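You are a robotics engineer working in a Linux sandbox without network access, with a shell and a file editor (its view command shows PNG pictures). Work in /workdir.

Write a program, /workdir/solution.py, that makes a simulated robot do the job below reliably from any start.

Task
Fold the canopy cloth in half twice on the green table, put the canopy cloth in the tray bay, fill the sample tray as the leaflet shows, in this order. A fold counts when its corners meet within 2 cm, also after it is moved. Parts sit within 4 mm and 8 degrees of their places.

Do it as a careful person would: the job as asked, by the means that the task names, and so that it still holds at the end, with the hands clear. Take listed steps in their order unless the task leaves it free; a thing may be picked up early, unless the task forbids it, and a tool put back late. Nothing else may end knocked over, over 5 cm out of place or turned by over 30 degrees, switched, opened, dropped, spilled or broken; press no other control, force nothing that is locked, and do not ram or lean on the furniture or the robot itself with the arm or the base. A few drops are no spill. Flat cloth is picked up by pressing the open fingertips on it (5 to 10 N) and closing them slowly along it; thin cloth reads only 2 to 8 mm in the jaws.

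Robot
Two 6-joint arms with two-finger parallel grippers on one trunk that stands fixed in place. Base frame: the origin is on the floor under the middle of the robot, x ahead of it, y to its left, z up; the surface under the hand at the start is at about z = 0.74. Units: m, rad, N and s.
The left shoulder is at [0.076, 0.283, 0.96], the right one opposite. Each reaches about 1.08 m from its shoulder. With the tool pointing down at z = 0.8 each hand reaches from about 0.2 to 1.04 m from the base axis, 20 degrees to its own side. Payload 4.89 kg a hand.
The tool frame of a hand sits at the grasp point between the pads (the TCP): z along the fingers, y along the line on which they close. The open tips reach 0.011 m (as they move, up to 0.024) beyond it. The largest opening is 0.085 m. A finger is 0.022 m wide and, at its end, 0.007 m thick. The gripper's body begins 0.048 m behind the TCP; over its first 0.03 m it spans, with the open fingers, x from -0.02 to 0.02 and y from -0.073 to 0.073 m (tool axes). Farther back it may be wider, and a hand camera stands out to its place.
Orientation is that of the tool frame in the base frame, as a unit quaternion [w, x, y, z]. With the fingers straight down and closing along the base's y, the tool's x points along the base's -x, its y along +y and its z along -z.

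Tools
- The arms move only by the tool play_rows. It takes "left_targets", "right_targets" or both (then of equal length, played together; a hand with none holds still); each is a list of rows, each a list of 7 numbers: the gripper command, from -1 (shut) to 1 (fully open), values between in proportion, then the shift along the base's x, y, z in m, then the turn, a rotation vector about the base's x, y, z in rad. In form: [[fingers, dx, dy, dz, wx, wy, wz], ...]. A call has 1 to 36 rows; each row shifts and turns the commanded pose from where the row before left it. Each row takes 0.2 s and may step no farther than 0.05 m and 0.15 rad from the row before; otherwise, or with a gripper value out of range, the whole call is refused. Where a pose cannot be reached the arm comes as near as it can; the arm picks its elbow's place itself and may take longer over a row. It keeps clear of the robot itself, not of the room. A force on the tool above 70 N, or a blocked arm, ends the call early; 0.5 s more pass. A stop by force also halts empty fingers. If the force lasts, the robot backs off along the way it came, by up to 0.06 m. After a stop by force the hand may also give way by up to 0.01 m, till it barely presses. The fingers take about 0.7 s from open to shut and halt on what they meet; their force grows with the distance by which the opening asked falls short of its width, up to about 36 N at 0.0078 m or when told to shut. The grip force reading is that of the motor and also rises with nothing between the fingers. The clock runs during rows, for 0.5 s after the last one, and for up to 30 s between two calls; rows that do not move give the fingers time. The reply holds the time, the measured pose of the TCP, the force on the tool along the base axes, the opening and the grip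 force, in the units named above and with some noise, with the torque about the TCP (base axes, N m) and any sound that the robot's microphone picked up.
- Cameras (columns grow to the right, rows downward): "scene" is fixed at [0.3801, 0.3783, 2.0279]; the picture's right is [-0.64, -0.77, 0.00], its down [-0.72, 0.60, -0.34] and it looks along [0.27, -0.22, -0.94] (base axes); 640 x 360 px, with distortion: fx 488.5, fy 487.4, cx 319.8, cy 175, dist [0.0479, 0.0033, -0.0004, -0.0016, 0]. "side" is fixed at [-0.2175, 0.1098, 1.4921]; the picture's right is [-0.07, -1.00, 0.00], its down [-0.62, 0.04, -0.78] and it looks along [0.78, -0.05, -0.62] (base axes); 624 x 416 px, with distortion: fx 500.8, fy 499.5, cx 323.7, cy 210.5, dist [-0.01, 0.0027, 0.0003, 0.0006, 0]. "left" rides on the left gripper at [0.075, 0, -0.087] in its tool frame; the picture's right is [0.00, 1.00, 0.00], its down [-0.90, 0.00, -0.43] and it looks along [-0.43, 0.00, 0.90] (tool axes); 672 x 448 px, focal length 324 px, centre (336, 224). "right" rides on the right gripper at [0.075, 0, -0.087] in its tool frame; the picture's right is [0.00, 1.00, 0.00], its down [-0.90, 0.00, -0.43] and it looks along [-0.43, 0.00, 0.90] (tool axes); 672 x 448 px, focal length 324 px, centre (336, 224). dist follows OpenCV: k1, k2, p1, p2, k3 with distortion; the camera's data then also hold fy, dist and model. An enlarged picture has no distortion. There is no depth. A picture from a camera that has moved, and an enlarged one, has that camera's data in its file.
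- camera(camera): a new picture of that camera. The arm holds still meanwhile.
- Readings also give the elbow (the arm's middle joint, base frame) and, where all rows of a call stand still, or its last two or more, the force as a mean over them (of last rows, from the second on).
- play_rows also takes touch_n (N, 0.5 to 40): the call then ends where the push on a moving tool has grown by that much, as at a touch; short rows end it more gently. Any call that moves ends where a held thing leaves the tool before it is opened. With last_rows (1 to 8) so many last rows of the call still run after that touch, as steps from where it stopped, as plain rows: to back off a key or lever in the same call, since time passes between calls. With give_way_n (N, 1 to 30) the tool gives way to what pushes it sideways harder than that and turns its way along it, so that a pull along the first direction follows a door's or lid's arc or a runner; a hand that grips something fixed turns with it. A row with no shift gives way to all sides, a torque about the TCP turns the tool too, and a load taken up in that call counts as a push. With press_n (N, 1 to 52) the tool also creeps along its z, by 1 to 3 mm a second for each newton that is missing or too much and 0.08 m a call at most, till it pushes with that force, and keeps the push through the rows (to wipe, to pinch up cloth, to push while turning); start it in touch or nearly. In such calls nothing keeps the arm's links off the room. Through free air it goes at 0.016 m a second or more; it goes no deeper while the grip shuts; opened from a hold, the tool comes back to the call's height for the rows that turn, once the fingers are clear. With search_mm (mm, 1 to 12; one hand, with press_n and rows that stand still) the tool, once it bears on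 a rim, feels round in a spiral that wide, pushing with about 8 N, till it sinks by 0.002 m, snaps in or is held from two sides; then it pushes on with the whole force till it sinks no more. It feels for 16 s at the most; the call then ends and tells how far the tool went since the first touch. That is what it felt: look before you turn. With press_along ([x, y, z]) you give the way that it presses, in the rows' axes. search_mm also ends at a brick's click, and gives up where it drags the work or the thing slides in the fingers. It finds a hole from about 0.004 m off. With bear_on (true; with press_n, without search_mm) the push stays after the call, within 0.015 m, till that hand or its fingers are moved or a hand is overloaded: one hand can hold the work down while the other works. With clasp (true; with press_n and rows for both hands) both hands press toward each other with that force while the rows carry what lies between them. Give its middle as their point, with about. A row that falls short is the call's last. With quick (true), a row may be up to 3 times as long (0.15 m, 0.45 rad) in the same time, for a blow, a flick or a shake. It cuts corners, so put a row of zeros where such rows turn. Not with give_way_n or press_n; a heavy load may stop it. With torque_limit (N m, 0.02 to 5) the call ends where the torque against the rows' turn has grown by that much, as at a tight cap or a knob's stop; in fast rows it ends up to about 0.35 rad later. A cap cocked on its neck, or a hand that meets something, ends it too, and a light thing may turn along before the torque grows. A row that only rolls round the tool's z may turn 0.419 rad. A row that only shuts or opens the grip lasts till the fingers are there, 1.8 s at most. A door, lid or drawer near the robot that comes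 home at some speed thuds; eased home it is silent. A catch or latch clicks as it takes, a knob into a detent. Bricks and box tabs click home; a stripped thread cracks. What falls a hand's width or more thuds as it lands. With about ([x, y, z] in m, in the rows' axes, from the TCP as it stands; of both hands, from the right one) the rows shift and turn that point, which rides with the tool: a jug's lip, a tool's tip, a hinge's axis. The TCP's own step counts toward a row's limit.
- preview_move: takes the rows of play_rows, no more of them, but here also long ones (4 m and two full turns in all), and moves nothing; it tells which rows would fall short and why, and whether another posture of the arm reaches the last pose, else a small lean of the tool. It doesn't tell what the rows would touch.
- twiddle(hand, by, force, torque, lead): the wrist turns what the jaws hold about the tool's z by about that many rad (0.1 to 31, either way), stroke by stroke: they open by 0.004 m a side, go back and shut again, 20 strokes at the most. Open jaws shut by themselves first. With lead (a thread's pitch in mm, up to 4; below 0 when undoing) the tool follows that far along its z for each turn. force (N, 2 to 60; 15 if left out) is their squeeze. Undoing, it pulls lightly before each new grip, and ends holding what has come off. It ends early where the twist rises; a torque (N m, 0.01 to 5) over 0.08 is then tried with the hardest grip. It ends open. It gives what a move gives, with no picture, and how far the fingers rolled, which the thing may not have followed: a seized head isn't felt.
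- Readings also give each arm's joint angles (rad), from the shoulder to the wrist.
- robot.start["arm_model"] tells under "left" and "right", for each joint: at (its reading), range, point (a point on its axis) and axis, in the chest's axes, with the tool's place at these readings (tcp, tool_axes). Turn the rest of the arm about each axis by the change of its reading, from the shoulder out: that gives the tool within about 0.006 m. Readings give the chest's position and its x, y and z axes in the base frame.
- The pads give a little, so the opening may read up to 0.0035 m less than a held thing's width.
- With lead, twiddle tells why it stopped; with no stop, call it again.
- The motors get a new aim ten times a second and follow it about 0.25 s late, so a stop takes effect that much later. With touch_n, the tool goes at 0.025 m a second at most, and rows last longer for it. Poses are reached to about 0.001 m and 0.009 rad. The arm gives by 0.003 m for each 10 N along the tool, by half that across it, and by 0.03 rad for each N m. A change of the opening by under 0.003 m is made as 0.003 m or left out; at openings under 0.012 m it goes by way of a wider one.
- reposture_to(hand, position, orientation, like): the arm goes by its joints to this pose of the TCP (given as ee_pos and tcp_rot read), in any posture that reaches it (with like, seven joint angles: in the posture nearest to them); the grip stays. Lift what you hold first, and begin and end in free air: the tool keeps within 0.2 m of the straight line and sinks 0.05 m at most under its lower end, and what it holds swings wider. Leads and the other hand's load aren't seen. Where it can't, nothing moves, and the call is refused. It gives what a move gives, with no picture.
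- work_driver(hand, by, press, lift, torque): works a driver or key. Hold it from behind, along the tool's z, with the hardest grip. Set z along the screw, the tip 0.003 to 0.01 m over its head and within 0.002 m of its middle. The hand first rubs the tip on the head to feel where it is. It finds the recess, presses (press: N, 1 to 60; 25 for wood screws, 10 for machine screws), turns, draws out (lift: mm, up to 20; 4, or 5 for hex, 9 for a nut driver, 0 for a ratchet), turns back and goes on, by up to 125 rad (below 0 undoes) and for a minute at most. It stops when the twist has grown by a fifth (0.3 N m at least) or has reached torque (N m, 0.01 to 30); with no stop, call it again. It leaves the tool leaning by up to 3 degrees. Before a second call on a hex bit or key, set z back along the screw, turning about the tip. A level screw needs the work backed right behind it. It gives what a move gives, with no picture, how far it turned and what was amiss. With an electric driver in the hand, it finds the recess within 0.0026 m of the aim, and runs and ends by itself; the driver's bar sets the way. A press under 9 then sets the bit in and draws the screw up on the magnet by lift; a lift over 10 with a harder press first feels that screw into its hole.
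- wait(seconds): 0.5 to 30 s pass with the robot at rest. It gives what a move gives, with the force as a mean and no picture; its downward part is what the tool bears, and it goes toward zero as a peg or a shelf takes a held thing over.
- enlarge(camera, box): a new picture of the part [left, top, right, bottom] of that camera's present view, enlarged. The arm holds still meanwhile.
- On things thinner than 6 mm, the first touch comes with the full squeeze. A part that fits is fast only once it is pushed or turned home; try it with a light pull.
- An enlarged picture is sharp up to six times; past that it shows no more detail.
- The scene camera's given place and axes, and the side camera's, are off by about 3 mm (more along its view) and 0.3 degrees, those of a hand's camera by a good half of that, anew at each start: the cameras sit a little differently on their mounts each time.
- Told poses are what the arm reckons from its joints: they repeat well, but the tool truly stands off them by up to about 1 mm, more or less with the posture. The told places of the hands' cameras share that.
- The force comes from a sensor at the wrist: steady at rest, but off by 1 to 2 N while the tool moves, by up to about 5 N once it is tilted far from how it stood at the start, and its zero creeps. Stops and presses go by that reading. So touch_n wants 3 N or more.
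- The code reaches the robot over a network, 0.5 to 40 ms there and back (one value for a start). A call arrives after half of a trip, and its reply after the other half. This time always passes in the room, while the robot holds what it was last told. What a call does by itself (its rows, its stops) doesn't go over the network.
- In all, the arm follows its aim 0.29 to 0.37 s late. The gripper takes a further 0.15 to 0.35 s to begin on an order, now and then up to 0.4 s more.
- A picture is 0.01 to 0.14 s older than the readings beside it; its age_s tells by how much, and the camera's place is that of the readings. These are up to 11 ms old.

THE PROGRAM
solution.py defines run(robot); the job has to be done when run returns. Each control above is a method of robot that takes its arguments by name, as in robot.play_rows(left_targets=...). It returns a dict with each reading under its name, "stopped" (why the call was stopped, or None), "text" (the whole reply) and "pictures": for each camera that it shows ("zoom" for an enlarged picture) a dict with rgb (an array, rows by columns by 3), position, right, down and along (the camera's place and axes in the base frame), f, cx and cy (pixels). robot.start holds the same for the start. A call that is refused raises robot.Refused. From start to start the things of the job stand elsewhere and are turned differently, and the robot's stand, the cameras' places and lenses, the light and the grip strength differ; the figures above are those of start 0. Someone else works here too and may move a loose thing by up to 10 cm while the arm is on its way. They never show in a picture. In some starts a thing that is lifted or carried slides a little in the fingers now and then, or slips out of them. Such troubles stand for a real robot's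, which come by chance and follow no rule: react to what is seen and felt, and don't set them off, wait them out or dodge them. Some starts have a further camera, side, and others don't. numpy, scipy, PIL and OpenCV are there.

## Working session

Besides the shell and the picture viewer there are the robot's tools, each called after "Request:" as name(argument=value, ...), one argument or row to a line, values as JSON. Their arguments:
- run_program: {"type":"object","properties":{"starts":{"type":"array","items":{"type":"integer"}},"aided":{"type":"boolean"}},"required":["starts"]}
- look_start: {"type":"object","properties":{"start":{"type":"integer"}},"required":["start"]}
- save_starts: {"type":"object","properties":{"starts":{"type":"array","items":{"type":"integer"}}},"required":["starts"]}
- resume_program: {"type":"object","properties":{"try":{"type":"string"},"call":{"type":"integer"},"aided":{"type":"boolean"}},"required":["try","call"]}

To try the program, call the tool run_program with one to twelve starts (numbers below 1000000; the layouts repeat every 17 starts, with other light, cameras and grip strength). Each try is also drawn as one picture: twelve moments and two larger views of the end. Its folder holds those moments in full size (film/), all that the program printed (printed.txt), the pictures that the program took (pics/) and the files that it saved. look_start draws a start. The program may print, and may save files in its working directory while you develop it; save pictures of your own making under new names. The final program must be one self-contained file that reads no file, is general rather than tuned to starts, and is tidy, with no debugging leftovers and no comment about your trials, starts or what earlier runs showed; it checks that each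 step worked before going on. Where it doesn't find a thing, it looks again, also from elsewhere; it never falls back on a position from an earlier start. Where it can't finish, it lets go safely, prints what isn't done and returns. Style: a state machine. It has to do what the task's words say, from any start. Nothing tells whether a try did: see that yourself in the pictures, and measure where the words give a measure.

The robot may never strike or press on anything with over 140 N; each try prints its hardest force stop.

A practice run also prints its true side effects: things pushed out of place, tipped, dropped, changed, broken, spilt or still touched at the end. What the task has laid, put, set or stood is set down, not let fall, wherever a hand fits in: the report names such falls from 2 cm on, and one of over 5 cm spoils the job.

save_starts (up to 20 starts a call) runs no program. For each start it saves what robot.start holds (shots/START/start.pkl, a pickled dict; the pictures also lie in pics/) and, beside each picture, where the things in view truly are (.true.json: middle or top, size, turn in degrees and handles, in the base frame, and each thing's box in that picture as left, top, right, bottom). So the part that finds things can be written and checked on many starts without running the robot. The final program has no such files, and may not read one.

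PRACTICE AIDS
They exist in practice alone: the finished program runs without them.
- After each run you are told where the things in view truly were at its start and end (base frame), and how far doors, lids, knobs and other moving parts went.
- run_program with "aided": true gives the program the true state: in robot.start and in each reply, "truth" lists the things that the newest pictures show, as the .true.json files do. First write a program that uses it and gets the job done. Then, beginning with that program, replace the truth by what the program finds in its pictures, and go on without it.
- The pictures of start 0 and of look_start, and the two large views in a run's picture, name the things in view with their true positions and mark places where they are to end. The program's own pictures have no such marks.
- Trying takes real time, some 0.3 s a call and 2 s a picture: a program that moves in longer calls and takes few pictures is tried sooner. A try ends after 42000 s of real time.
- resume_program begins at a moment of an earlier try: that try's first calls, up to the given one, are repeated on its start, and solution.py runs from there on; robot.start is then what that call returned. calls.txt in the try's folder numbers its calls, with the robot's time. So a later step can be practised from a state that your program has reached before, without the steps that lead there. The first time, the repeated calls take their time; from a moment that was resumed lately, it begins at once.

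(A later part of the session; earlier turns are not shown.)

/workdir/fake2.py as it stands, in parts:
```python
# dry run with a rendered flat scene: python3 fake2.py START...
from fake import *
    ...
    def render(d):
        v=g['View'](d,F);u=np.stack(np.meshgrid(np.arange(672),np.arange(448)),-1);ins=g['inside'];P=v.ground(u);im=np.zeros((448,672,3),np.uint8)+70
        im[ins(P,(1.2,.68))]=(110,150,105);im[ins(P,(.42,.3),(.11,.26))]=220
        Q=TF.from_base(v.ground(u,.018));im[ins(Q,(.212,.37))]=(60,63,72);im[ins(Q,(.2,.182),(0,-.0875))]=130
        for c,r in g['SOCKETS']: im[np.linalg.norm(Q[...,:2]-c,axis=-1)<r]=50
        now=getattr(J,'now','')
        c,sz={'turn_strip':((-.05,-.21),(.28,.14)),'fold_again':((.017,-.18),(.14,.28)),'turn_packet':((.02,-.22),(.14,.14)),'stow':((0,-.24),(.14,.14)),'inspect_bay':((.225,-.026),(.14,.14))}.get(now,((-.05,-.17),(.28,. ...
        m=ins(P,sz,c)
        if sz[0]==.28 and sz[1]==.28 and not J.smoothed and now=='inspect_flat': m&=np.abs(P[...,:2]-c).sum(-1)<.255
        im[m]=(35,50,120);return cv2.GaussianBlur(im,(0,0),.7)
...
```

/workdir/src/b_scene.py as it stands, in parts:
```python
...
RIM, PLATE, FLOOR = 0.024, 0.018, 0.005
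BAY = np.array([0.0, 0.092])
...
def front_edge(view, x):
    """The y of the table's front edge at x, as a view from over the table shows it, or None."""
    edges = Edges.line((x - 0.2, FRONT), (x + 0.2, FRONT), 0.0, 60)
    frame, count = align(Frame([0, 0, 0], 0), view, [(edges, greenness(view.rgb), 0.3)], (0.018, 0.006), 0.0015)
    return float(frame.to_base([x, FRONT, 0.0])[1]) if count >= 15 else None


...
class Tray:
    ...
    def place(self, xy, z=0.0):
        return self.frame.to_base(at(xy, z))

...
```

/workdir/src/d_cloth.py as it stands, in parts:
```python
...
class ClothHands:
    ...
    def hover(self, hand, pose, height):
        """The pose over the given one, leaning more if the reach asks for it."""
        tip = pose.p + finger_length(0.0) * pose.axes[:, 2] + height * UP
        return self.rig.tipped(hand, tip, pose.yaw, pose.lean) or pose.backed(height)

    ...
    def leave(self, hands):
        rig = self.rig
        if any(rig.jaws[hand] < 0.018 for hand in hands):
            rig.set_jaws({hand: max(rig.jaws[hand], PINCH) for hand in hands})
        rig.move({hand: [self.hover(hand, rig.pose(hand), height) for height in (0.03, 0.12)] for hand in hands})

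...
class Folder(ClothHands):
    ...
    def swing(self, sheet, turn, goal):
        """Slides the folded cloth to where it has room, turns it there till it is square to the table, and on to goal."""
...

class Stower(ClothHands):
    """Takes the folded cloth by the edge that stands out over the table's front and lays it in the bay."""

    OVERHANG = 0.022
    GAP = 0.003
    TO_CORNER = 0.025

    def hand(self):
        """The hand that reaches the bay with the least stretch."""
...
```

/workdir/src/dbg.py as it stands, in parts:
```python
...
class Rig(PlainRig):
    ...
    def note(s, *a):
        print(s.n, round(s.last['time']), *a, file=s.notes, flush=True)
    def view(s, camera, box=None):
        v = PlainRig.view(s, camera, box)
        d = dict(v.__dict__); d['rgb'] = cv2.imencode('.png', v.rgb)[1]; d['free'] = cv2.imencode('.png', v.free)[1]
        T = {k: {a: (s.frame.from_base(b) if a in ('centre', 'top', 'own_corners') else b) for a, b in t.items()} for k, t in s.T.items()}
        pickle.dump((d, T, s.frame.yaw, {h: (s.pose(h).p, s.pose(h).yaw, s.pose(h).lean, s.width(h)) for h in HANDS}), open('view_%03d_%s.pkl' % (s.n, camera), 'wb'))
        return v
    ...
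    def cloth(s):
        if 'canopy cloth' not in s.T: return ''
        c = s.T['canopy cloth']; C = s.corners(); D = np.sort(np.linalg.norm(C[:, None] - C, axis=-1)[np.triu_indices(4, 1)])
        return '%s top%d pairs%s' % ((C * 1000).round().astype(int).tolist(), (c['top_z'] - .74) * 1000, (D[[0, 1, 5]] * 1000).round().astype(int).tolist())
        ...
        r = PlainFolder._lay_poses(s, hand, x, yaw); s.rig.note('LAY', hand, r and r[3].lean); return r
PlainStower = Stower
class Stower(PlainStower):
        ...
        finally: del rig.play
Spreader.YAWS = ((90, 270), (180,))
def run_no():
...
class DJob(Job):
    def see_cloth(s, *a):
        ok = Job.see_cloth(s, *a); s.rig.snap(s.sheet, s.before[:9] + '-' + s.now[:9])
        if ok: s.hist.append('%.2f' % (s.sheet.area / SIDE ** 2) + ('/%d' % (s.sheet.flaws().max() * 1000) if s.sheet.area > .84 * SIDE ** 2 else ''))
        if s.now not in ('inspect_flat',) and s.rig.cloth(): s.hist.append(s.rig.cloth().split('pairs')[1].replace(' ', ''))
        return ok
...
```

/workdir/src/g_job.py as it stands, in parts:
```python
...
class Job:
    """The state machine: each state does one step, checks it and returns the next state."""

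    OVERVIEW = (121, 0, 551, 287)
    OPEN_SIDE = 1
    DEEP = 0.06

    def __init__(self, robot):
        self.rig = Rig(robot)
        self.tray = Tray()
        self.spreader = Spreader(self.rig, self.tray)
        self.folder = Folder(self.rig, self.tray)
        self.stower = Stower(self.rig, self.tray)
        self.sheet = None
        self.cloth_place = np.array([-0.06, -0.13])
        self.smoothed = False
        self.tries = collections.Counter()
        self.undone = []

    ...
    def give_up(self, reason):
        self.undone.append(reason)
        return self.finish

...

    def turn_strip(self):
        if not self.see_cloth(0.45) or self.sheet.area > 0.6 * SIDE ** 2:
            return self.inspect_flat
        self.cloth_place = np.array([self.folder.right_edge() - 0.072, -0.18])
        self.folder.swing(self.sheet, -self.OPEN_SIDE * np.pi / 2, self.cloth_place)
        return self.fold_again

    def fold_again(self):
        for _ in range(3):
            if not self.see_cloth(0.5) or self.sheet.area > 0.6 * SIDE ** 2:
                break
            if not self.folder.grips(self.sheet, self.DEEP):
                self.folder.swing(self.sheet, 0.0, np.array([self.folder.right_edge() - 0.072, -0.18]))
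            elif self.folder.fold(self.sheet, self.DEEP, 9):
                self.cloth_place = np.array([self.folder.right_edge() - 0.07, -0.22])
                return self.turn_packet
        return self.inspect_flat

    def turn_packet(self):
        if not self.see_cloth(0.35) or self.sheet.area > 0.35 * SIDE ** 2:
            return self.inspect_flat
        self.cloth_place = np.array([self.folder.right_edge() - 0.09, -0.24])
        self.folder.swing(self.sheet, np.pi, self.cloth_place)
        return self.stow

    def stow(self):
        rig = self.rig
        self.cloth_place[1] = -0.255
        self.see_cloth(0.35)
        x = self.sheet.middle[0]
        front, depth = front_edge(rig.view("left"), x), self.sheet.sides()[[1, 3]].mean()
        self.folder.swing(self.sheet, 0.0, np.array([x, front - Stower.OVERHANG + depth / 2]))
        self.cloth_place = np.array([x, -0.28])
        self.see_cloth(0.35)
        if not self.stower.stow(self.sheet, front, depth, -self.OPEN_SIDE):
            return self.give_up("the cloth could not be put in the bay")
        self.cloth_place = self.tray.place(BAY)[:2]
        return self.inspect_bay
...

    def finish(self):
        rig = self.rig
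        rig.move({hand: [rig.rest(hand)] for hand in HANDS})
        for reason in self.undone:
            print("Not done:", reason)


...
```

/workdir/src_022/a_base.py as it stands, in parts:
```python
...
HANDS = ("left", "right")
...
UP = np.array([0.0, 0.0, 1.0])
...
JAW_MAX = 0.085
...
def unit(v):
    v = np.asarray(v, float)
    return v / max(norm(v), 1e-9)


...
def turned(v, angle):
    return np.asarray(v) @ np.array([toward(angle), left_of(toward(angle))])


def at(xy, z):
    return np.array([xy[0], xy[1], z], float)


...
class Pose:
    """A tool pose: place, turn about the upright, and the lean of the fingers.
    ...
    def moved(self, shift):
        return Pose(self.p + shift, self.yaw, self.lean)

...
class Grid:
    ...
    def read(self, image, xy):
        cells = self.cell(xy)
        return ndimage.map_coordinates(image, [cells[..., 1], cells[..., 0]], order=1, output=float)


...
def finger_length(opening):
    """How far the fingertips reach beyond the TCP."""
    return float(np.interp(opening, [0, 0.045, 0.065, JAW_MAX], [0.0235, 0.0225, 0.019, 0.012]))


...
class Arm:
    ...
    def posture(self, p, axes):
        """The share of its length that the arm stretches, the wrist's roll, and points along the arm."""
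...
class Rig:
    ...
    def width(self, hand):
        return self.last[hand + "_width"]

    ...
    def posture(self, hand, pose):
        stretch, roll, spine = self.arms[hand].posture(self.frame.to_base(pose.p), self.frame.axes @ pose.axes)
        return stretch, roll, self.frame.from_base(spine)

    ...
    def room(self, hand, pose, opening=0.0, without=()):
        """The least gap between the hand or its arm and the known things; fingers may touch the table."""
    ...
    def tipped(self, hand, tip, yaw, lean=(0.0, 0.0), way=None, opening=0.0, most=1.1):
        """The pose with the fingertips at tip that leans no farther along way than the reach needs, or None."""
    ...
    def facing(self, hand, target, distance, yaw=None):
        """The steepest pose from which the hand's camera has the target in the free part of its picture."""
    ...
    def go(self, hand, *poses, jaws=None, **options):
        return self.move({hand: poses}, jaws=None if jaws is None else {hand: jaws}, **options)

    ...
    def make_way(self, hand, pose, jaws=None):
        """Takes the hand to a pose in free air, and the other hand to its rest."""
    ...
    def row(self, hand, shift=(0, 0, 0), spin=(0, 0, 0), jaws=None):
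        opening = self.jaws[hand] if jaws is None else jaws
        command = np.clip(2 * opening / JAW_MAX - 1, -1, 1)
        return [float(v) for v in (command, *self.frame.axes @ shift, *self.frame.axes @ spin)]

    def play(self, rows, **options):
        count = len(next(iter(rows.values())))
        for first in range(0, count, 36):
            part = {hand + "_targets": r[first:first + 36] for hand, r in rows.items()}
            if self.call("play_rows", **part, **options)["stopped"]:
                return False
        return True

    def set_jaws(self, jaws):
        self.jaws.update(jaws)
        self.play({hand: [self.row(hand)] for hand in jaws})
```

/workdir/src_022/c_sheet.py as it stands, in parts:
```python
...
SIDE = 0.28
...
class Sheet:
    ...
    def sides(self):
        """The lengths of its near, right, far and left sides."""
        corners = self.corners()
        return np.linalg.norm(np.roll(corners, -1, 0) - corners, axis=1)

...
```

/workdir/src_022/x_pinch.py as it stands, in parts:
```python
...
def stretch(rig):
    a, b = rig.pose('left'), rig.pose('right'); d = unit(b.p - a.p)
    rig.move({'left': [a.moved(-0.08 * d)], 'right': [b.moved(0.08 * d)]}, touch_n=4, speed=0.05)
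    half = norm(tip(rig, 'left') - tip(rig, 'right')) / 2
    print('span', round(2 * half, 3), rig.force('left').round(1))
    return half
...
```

View /workdir/tmp/a.png

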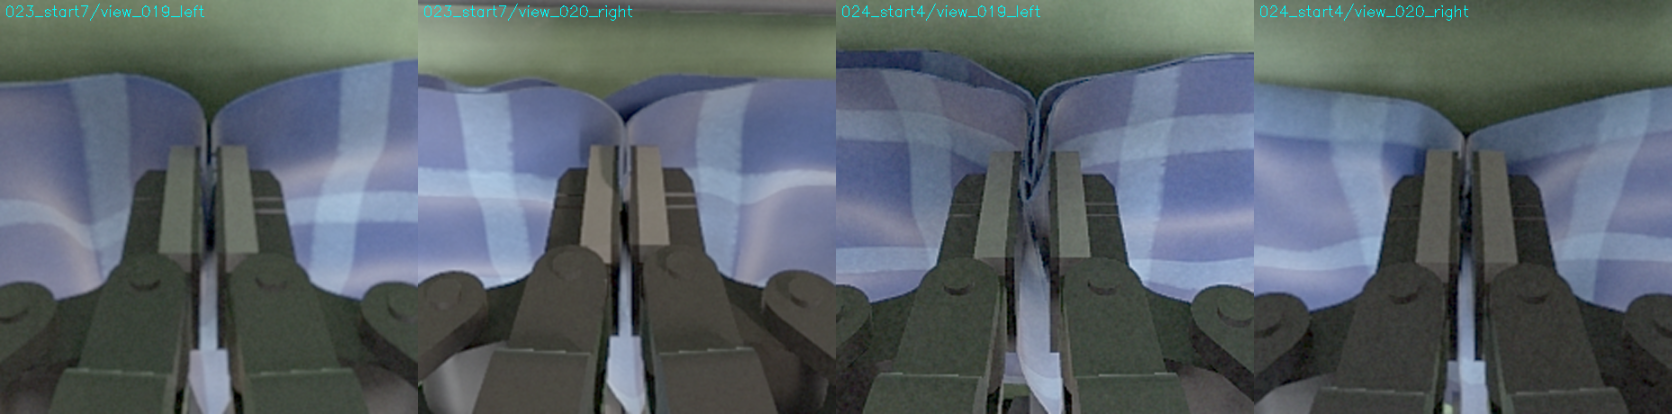

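View /workdir/tmp/b.png

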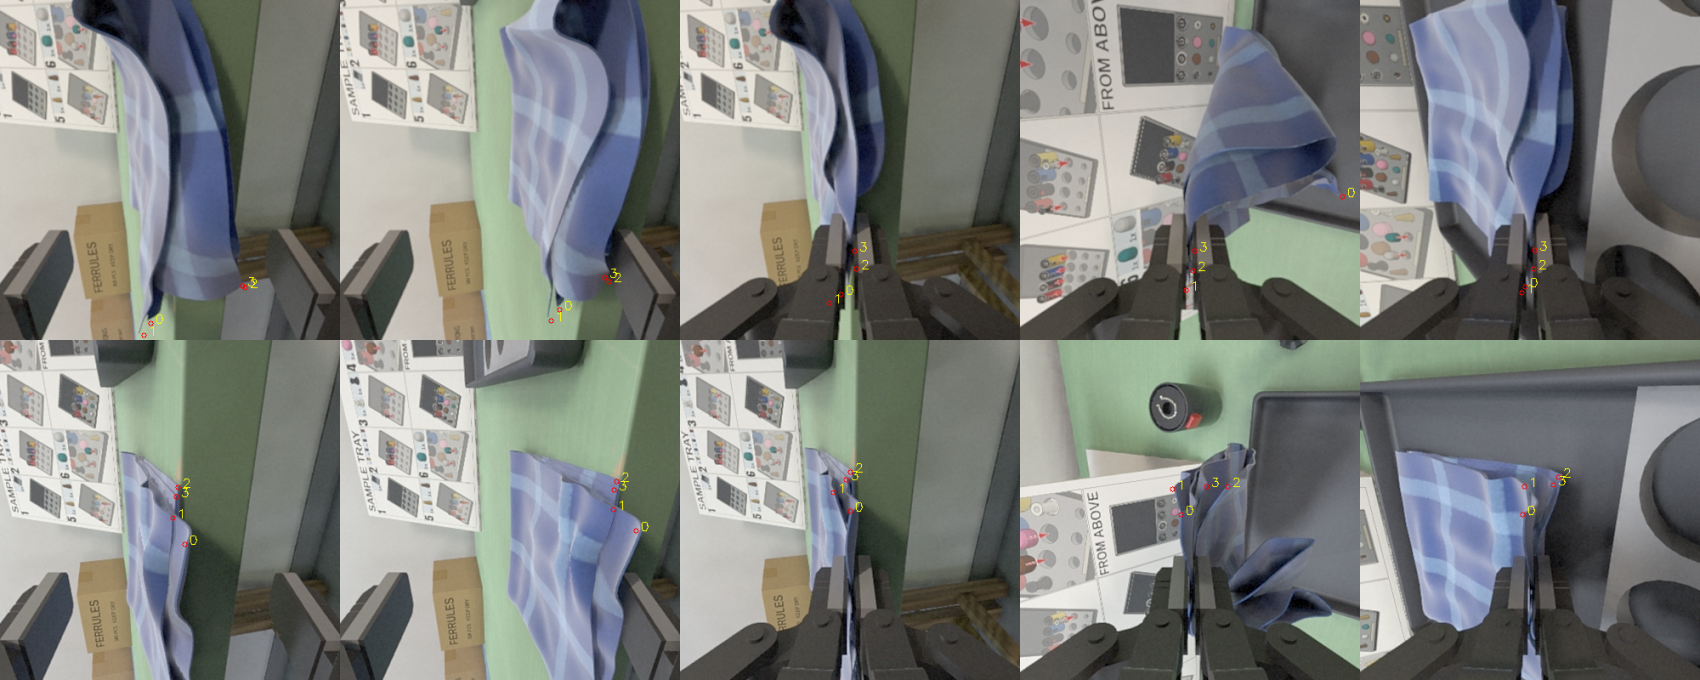

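```bash
cd /workdir; cp -r src src_024
python3 - <<'E'
p='src/d_cloth.py';s=open(p).read()
s=s[:s.index('class Stower')]+'''class Scooper(ClothHands):
    """Takes all layers of the folded cloth by an end that stands out over the table's front."""

    OVERHANG = 0.022
    GAP = 0.003
    TO_CORNER = 0.025
    FLAT = 1.35

    @staticmethod
    def _resting(tip, yaw, lean, opening):
        """The pose with the jaws one over the other and the lower fingertip at tip."""
        pose = Pose(tip, yaw, lean)
        lower = pose.axes[:, 1] * -np.sign(pose.axes[2, 1])
        return pose.moved(-finger_length(opening) * pose.axes[:, 2] - opening / 2 * lower)

    def _work_upper_jaw(self, hand, tip, yaw, lean, openings):
        """Takes the jaws through these openings while the lower fingertip stays at tip."""
        rig = self.rig
        steps = [rig.pose(hand).p] + [self._resting(tip, yaw, lean, opening).p for opening in openings]
        rig.jaws[hand] = openings[-1]
        rig.play({hand: [rig.row(hand, b - a, jaws=opening) for a, b, opening in zip(steps, steps[1:], openings)]
                  + [rig.row(hand)] * 2})

    def scoop(self, hand, x, front, yaw):
        """Sweeps the drooping layers up with the lower finger and shuts the jaws; False if they hold nothing."""
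        rig, y = self.rig, front - self.GAP
        way = [(0.07, 0.1, 0.8), (0.09, 0.0, 1.2), (0.06, -0.04, self.FLAT), (0.0, -0.04, self.FLAT),
               (0.0, -0.022, self.FLAT), (0.007, -0.003, self.FLAT), (0.0, -0.003, self.FLAT)]
        poses = [self._resting([x, y - back, z], yaw, (0.0, lean), JAW_MAX) for back, z, lean in way]
        rig.make_way(hand, poses[0], JAW_MAX)
        rig.go(hand, *poses[1:3])
        rig.go(hand, poses[3], speed=0.08)
        rig.go(hand, *poses[4:], speed=0.03)
        self._work_upper_jaw(hand, [x, y - 0.001, -0.001], yaw, (0.0, self.FLAT), np.linspace(JAW_MAX, 0.0, 9)[1:])
        if rig.width(hand) > 0.001:
            return True
        rig.set_jaws({hand: JAW_MAX})
        rig.go(hand, *poses[1::-1])
        return False

    def let_go(self, hand):
        """Opens the jaws a little and draws the lower finger out from under the cloth."""
        rig = self.rig
        pose = rig.pose(hand)
        self._work_upper_jaw(hand, rig.tip(hand), pose.yaw, pose.lean, [0.008, 0.016])
        out = rig.pose(hand).moved(at(-0.03 * unit(pose.lean), 0.022))
        rig.go(hand, out, self.hover(hand, out, 0.08), speed=0.1)

    def fold(self, sheet, front, length):
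        """Turns the strip's near half over onto its far half; False if it was not lifted."""
        rig, hand, yaw = self.rig, "left", np.pi
        corners = sheet.corners()
        x, far = corners[:, 0].mean() + self.TO_CORNER, corners[2:, 1].mean()
        held = length - (far - front) - self.GAP
        if not self.scoop(hand, x, front, yaw):
            return False
        far, radius = -0.17, length / 2 - held
        hinge = far - length / 2

        def arc(angle, slack):
            tip = [x, hinge - (radius - slack) * np.cos(angle), (radius - slack) * np.sin(angle)]
            return self._resting(tip, yaw, (0.0, np.clip(np.pi / 2 - angle, -0.8, self.FLAT)), 0.0)

        rig.go(hand, arc(0.04, 0.0), speed=0.08)
        rig.go(hand, *[arc(angle, 0.004) for angle in np.radians([20, 45, 70, 90])], speed=0.1)
        end = self._resting([x, far - held, 0.011], yaw, (0.0, -0.8), 0.0)
        rig.go(hand, *[arc(angle, 0.007) for angle in np.radians([110, 130, 150])], speed=0.08)
        rig.go(hand, end, speed=0.06)
        self.let_go(hand)
        return True

    def carrier(self):
        """The hand that reaches the bay with the least stretch."""
        return min(HANDS, key=lambda hand: self.rig.posture(hand, Pose(self.tray.place(BAY, 0.1), 0.0, (0.0, 0.5)))[0])

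    def _lay_poses(self, hand, yaw, x, near, length):
        """The way on which the hanging packet is laid with its held end at near, as flat as there is room for."""
        rig, turn = self.rig, self.tray.frame.yaw
        for last in np.arange(0.9, 0.45, -0.05):
            way = [(0.115, length + 0.07, 0.5), (0.11, length + 0.005, 0.5), (0.04, 0.055, (0.5 + last) / 2), (0.0, 0.018, last)]
            poses = [rig.tipped(hand, self.tray.place([x, near + y], z), yaw + turn, turned([0.0, lean], turn))
                     for y, z, lean in way]
            if all(poses) and min(rig.room(hand, pose, 0.018, ["tray"]) for pose in poses) > 0.008:
                return poses
        return None

    def stow(self, sheet, front, depth):
        """Lays the packet in the bay; False if it was not lifted."""
        rig, hand, yaw = self.rig, self.carrier(), np.pi
        corners = sheet.corners()
        x, y = corners[:, 0].mean() - self.TO_CORNER, front - self.GAP
        held = depth - (corners[2:, 1].mean() - y)
        lift = [rig.tipped(hand, [x, y + on, z], yaw, (0.0, lean)) for on, z, lean in ((0.015, 0.05, 1.2), (0.08, 0.19, 0.5))]
        lay = self._lay_poses(hand, yaw, BAY[0] - self.TO_CORNER, BAY[1] - depth / 2 + held + 0.005, depth - held)
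        if not lay or not all(lift) or not self.scoop(hand, x, front, yaw):
            return False
        if rig.go(hand, *lift, lay[0], speed=0.12) and rig.go(hand, *lay[1:], speed=0.06):
            self.let_go(hand)
        else:
            self.leave([hand])
        return True

    def pat(self, spot):
        """Presses the packet in the bay flat at one place."""
        rig, hand = self.rig, self.carrier()
        pose = rig.tipped(hand, at(spot, FLOOR + 0.004), self.tray.frame.yaw + np.pi / 2)
        rig.go(hand, self.hover(hand, pose, 0.06), pose.moved(0.02 * UP), jaws=0.0)
        rig.go(hand, pose.moved(-0.004 * UP), touch_n=5)
        rig.go(hand, self.hover(hand, pose, 0.06))
'''
open(p,'w').write(s)
p='src/g_job.py';s=open(p).read()
s=s.replace("self.stower = Stower(","self.scooper = Scooper(").replace("    OPEN_SIDE = 1\n    DEEP = 0.06\n","")
old=s[s.index('    def turn_strip(self'):s.index('    def finish(self')]
new='''    def turn_strip(self):
        rig = self.rig
        rig.make_way("left", rig.facing("left", [-0.05, -0.255, 0.0], 0.35, np.pi / 2), JAW_MAX)
        self.front = front_edge(rig.view("left"), -0.05)
        if not self.see_cloth(0.45) or self.sheet.area > 0.6 * SIDE ** 2:
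            return self.inspect_flat
        self.depth = self.sheet.sides()[[0, 2]].mean()
        self.cloth_place = np.array([-0.045, self.front - Scooper.OVERHANG + self.depth / 2])
        self.folder.swing(self.sheet, -np.pi / 2, self.cloth_place)
        return self.fold_again

    def fold_again(self):
        if not self.see_cloth(0.5) or not self.scooper.fold(self.sheet, self.front, self.depth):
            return self.inspect_flat
        self.cloth_place = np.array([-0.045, -0.24])
        return self.turn_packet

    def turn_packet(self):
        if not self.see_cloth(0.35) or self.sheet.area > 0.35 * SIDE ** 2:
            return self.inspect_flat
        self.depth = self.sheet.sides()[[1, 3]].mean()
        self.cloth_place = np.array([0.0, self.front - Scooper.OVERHANG + self.depth / 2])
        self.folder.swing(self.sheet, np.pi, self.cloth_place)
        return self.stow

    def stow(self):
        self.see_cloth(0.35)
        if not self.scooper.stow(self.sheet, self.front, self.depth):
            return self.give_up("the cloth could not be put in the bay")
        self.cloth_place = self.tray.place(BAY)[:2]
        return self.inspect_bay

    def inspect_bay(self):
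        self.see_cloth(0.35, self.scooper.carrier())
        return self.finish

'''
s=s.replace(old,new)
open(p,'w').write(s)
p='src/dbg.py';s=open(p).read()
old=s[s.index("PlainStower = Stower"):s.index("Spreader.YAWS")]
new='''PlainScooper = Scooper
class Scooper(PlainScooper):
    def spied(s, method, *a):
        rig = s.rig; play = rig.play; rig.note('FRONT', a[1:])
        def spy(rows, **k):
            ok = play(rows, **k); h = list(rows)[0]
            if rig.jaws[h] < 0.03 and len(rows) == 1: rig.view(h); rig.note('   ', rig.cloth())
            return ok
        rig.play = spy
        try: return method(s, *a)
        finally: del rig.play
    def stow(s, *a): return s.spied(PlainScooper.stow, *a)
    def fold(s, *a): return s.spied(PlainScooper.fold, *a)
'''
s=s.replace(old,new)
open(p,'w').write(s)
s=open('fake2.py').read().replace("'fold_again':((.017,-.18),(.14,.28)),'turn_packet':((.02,-.22),(.14,.14)),'stow':((0,-.24),(.14,.14))","'fold_again':((-.045,-.222),(.14,.28)),'turn_packet':((-.045,-.24),(.14,.14)),'stow':((0,-.292),(.14,.14))")
open('fake2.py','w').write(s)
E
./build.sh a_base.py b_scene.py c_sheet.py d_cloth.py g_job.py dbg.py; python3 fake2.py 0 5 2 6 4 | grep -v apart; awk '/STATE fold_again/{f=1} f' tmp/notes.txt | grep ' [lr] \[' | cut -c1-70 | head -24
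```

```text
start 0
   unreachable fold_again left [-0.021 -0.193  0.073] (0.992492411062921, 1.0714948001328821)
   unreachable fold_again left [-0.021 -0.171  0.027] (1.0127188209271512, 1.0846042228687995)
   unreachable fold_again left [-0.021 -0.177  0.033] (1.0067051924348198, 1.0812750078772546)
0.66 P2 0.66 s 0.99/3 fold_once turn_strip 0.49 fold_again 0.50 turn_packet 0.25 stow 0.25 inspect_bay 0.25 finish
212 s 120 calls {'leaflet 0': [-0.11, 0.1], 'tray': [0.12, -0.31]}
start 5
   unreachable fold_again left [-0.021 -0.171  0.027] (0.987717917994936, 1.0147609944490152)
   unreachable fold_again left [-0.021 -0.177  0.033] (0.9819400074599017, 1.0108234988158136)
0.66 P2 0.66 s 0.99/2 fold_once turn_strip 0.49 fold_again 0.50 turn_packet 0.25 stow 0.25 inspect_bay 0.25 finish
213 s 120 calls {'leaflet 0': [-0.11, 0.1], 'tray': [0.12, -0.31]}
start 2
   unreachable fold_again left [-0.021 -0.193  0.073] (1.0146955433605884, 1.6958578070867374)
   unreachable fold_again left [-0.021 -0.171  0.027] (1.036042079204415, 1.6927991977032963)
   unreachable fold_again left [-0.021 -0.177  0.033] (1.029678577048221, 1.6935766731374917)
0.66 P2 0.66 s 0.99/2 fold_once turn_strip 0.50 fold_again 0.50 turn_packet 0.25 stow 0.25 inspect_bay 0.25 finish
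220 s 121 calls {'leaflet 0': [-0.11, 0.11], 'tray': [0.12, -0.3]}
start 6
   unreachable fold_again left [-0.021 -0.193  0.073] (1.04428900468392, 1.7329345114186145)
   unreachable fold_again left [-0.021 -0.171  0.027] (1.0653754580805843, 1.729059704324772)
   unreachable fold_again left [-0.021 -0.177  0.033] (1.059107480097679, 1.7300451816194293)
0.66 P2 0.66 s 0.99/2 fold_once turn_strip 0.49 fold_again 0.50 turn_packet 0.25 stow 0.25 inspect_bay 0.25 finish
220 s 121 calls {'leaflet 0': [-0.11, 0.1], 'tray': [0.12, -0.31]}
start 4
   unreachable fold_again left [-0.021 -0.193  0.073] (0.9966853449831294, 1.6564178794950657)
   unreachable fold_again left [-0.021 -0.171  0.027] (1.0183259817956516, 1.6542955669937158)
   unreachable fold_again left [-0.021 -0.177  0.033] (1.0118683659734131, 1.6548348428098991)
0.66 P2 0.66 s 0.99/3 fold_once turn_strip 0.50 fold_again 0.50 turn_packet 0.24 stow 0.25 inspect_bay 0.25 finish
219 s 121 calls {'leaflet 0': [-0.11, 0.11], 'tray': [0.12, -0.3]}
76 134 l [ -45. -234.  393.] F[0. 0. 0.] w85.0 []
78 138 l [ -21. -380.  130.] F[0. 0. 0.] w85.0 []
79 140 l [ -21. -390.    1.] F[0. 0. 0.] w85.0 []
80 142 l [ -21. -330.    1.] F[0. 0. 0.] w85.0 []
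81 144 l [ -21. -330.   38.] F[0. 0. 0.] w85.0 []
82 147 l [ -21. -340.   -1.] F[0. 0. 0.] w4.0 []
84 149 l [ -21. -430.    5.] F[0. 0. 0.] w4.0 []
86 152 l [ -21. -309.  117.] F[0. 0. 0.] w4.0 []
88 155 l [ -21. -210.   57.] F[0. 0. 0.] w4.0 []
90 157 l [ -21. -188.   11.] F[0. 0. 0.] w4.0 []
92 158 l [ -21. -194.   17.] F[0. 0. 0.] w16.0 []
94 160 l [ -21. -164.  119.] F[0. 0. 0.] w16.0 []
96 164 l [ -45. -228.  245.] F[0. 0. 0.] w85.0 []
98 168 l [ -46. -237.   30.] F[0. 0. 0.] w75.0 []
99 169 l [ -46. -237.   15.] F[0. 0. 0.] w75.0 ['touch_n']
100 176 l [  -0. -290.   15.] F[0. 0. 0.] w75.0 ['press_n', 'press_alo
101 178 l [  -0. -290.  115.] F[0. 0. 0.] w75.0 []
102 181 l [  -0. -278.  245.] F[0. 0. 0.] w85.0 []
104 184 l [-464. -441.  312.] F[0. 0. 0.] w85.0 []
105 189 r [ -26. -380.  130.] F[0. 0. 0.] w85.0 []
106 191 r [ -26. -390.    1.] F[0. 0. 0.] w85.0 []
107 192 r [ -26. -330.    1.] F[0. 0. 0.] w85.0 []
108 195 r [ -26. -330.   38.] F[0. 0. 0.] w85.0 []
109 197 r [ -26. -340.   -1.] F[0. 0. 0.] w4.0 []
```

```bash
cd /workdir; ls; wc -l src/*
```

```text
__pycache__
build.sh
dev.py
fake.py
fake2.py
kite.py
lib0.py
mont.py
pics
runs
sheet.py
shots
snaps.py
solution.py
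src
src_020
src_021
src_022
src_024
start0
t10.py
t2.py
t3.py
t4.py
t5.py
t6.py
t7.py
t8.py
t9.py
t_scene.py
tab.py
tmp
vis.py
vw.py
  441 src/a_base.py
  239 src/b_scene.py
  154 src/c_sheet.py
  513 src/d_cloth.py
   92 src/dbg.py
  183 src/g_job.py
   37 src/x_carry.py
   10 src/x_look.py
   73 src/x_pinch.py
    3 src/x_res.py
   21 src/x_spread.py
 1766 total
```

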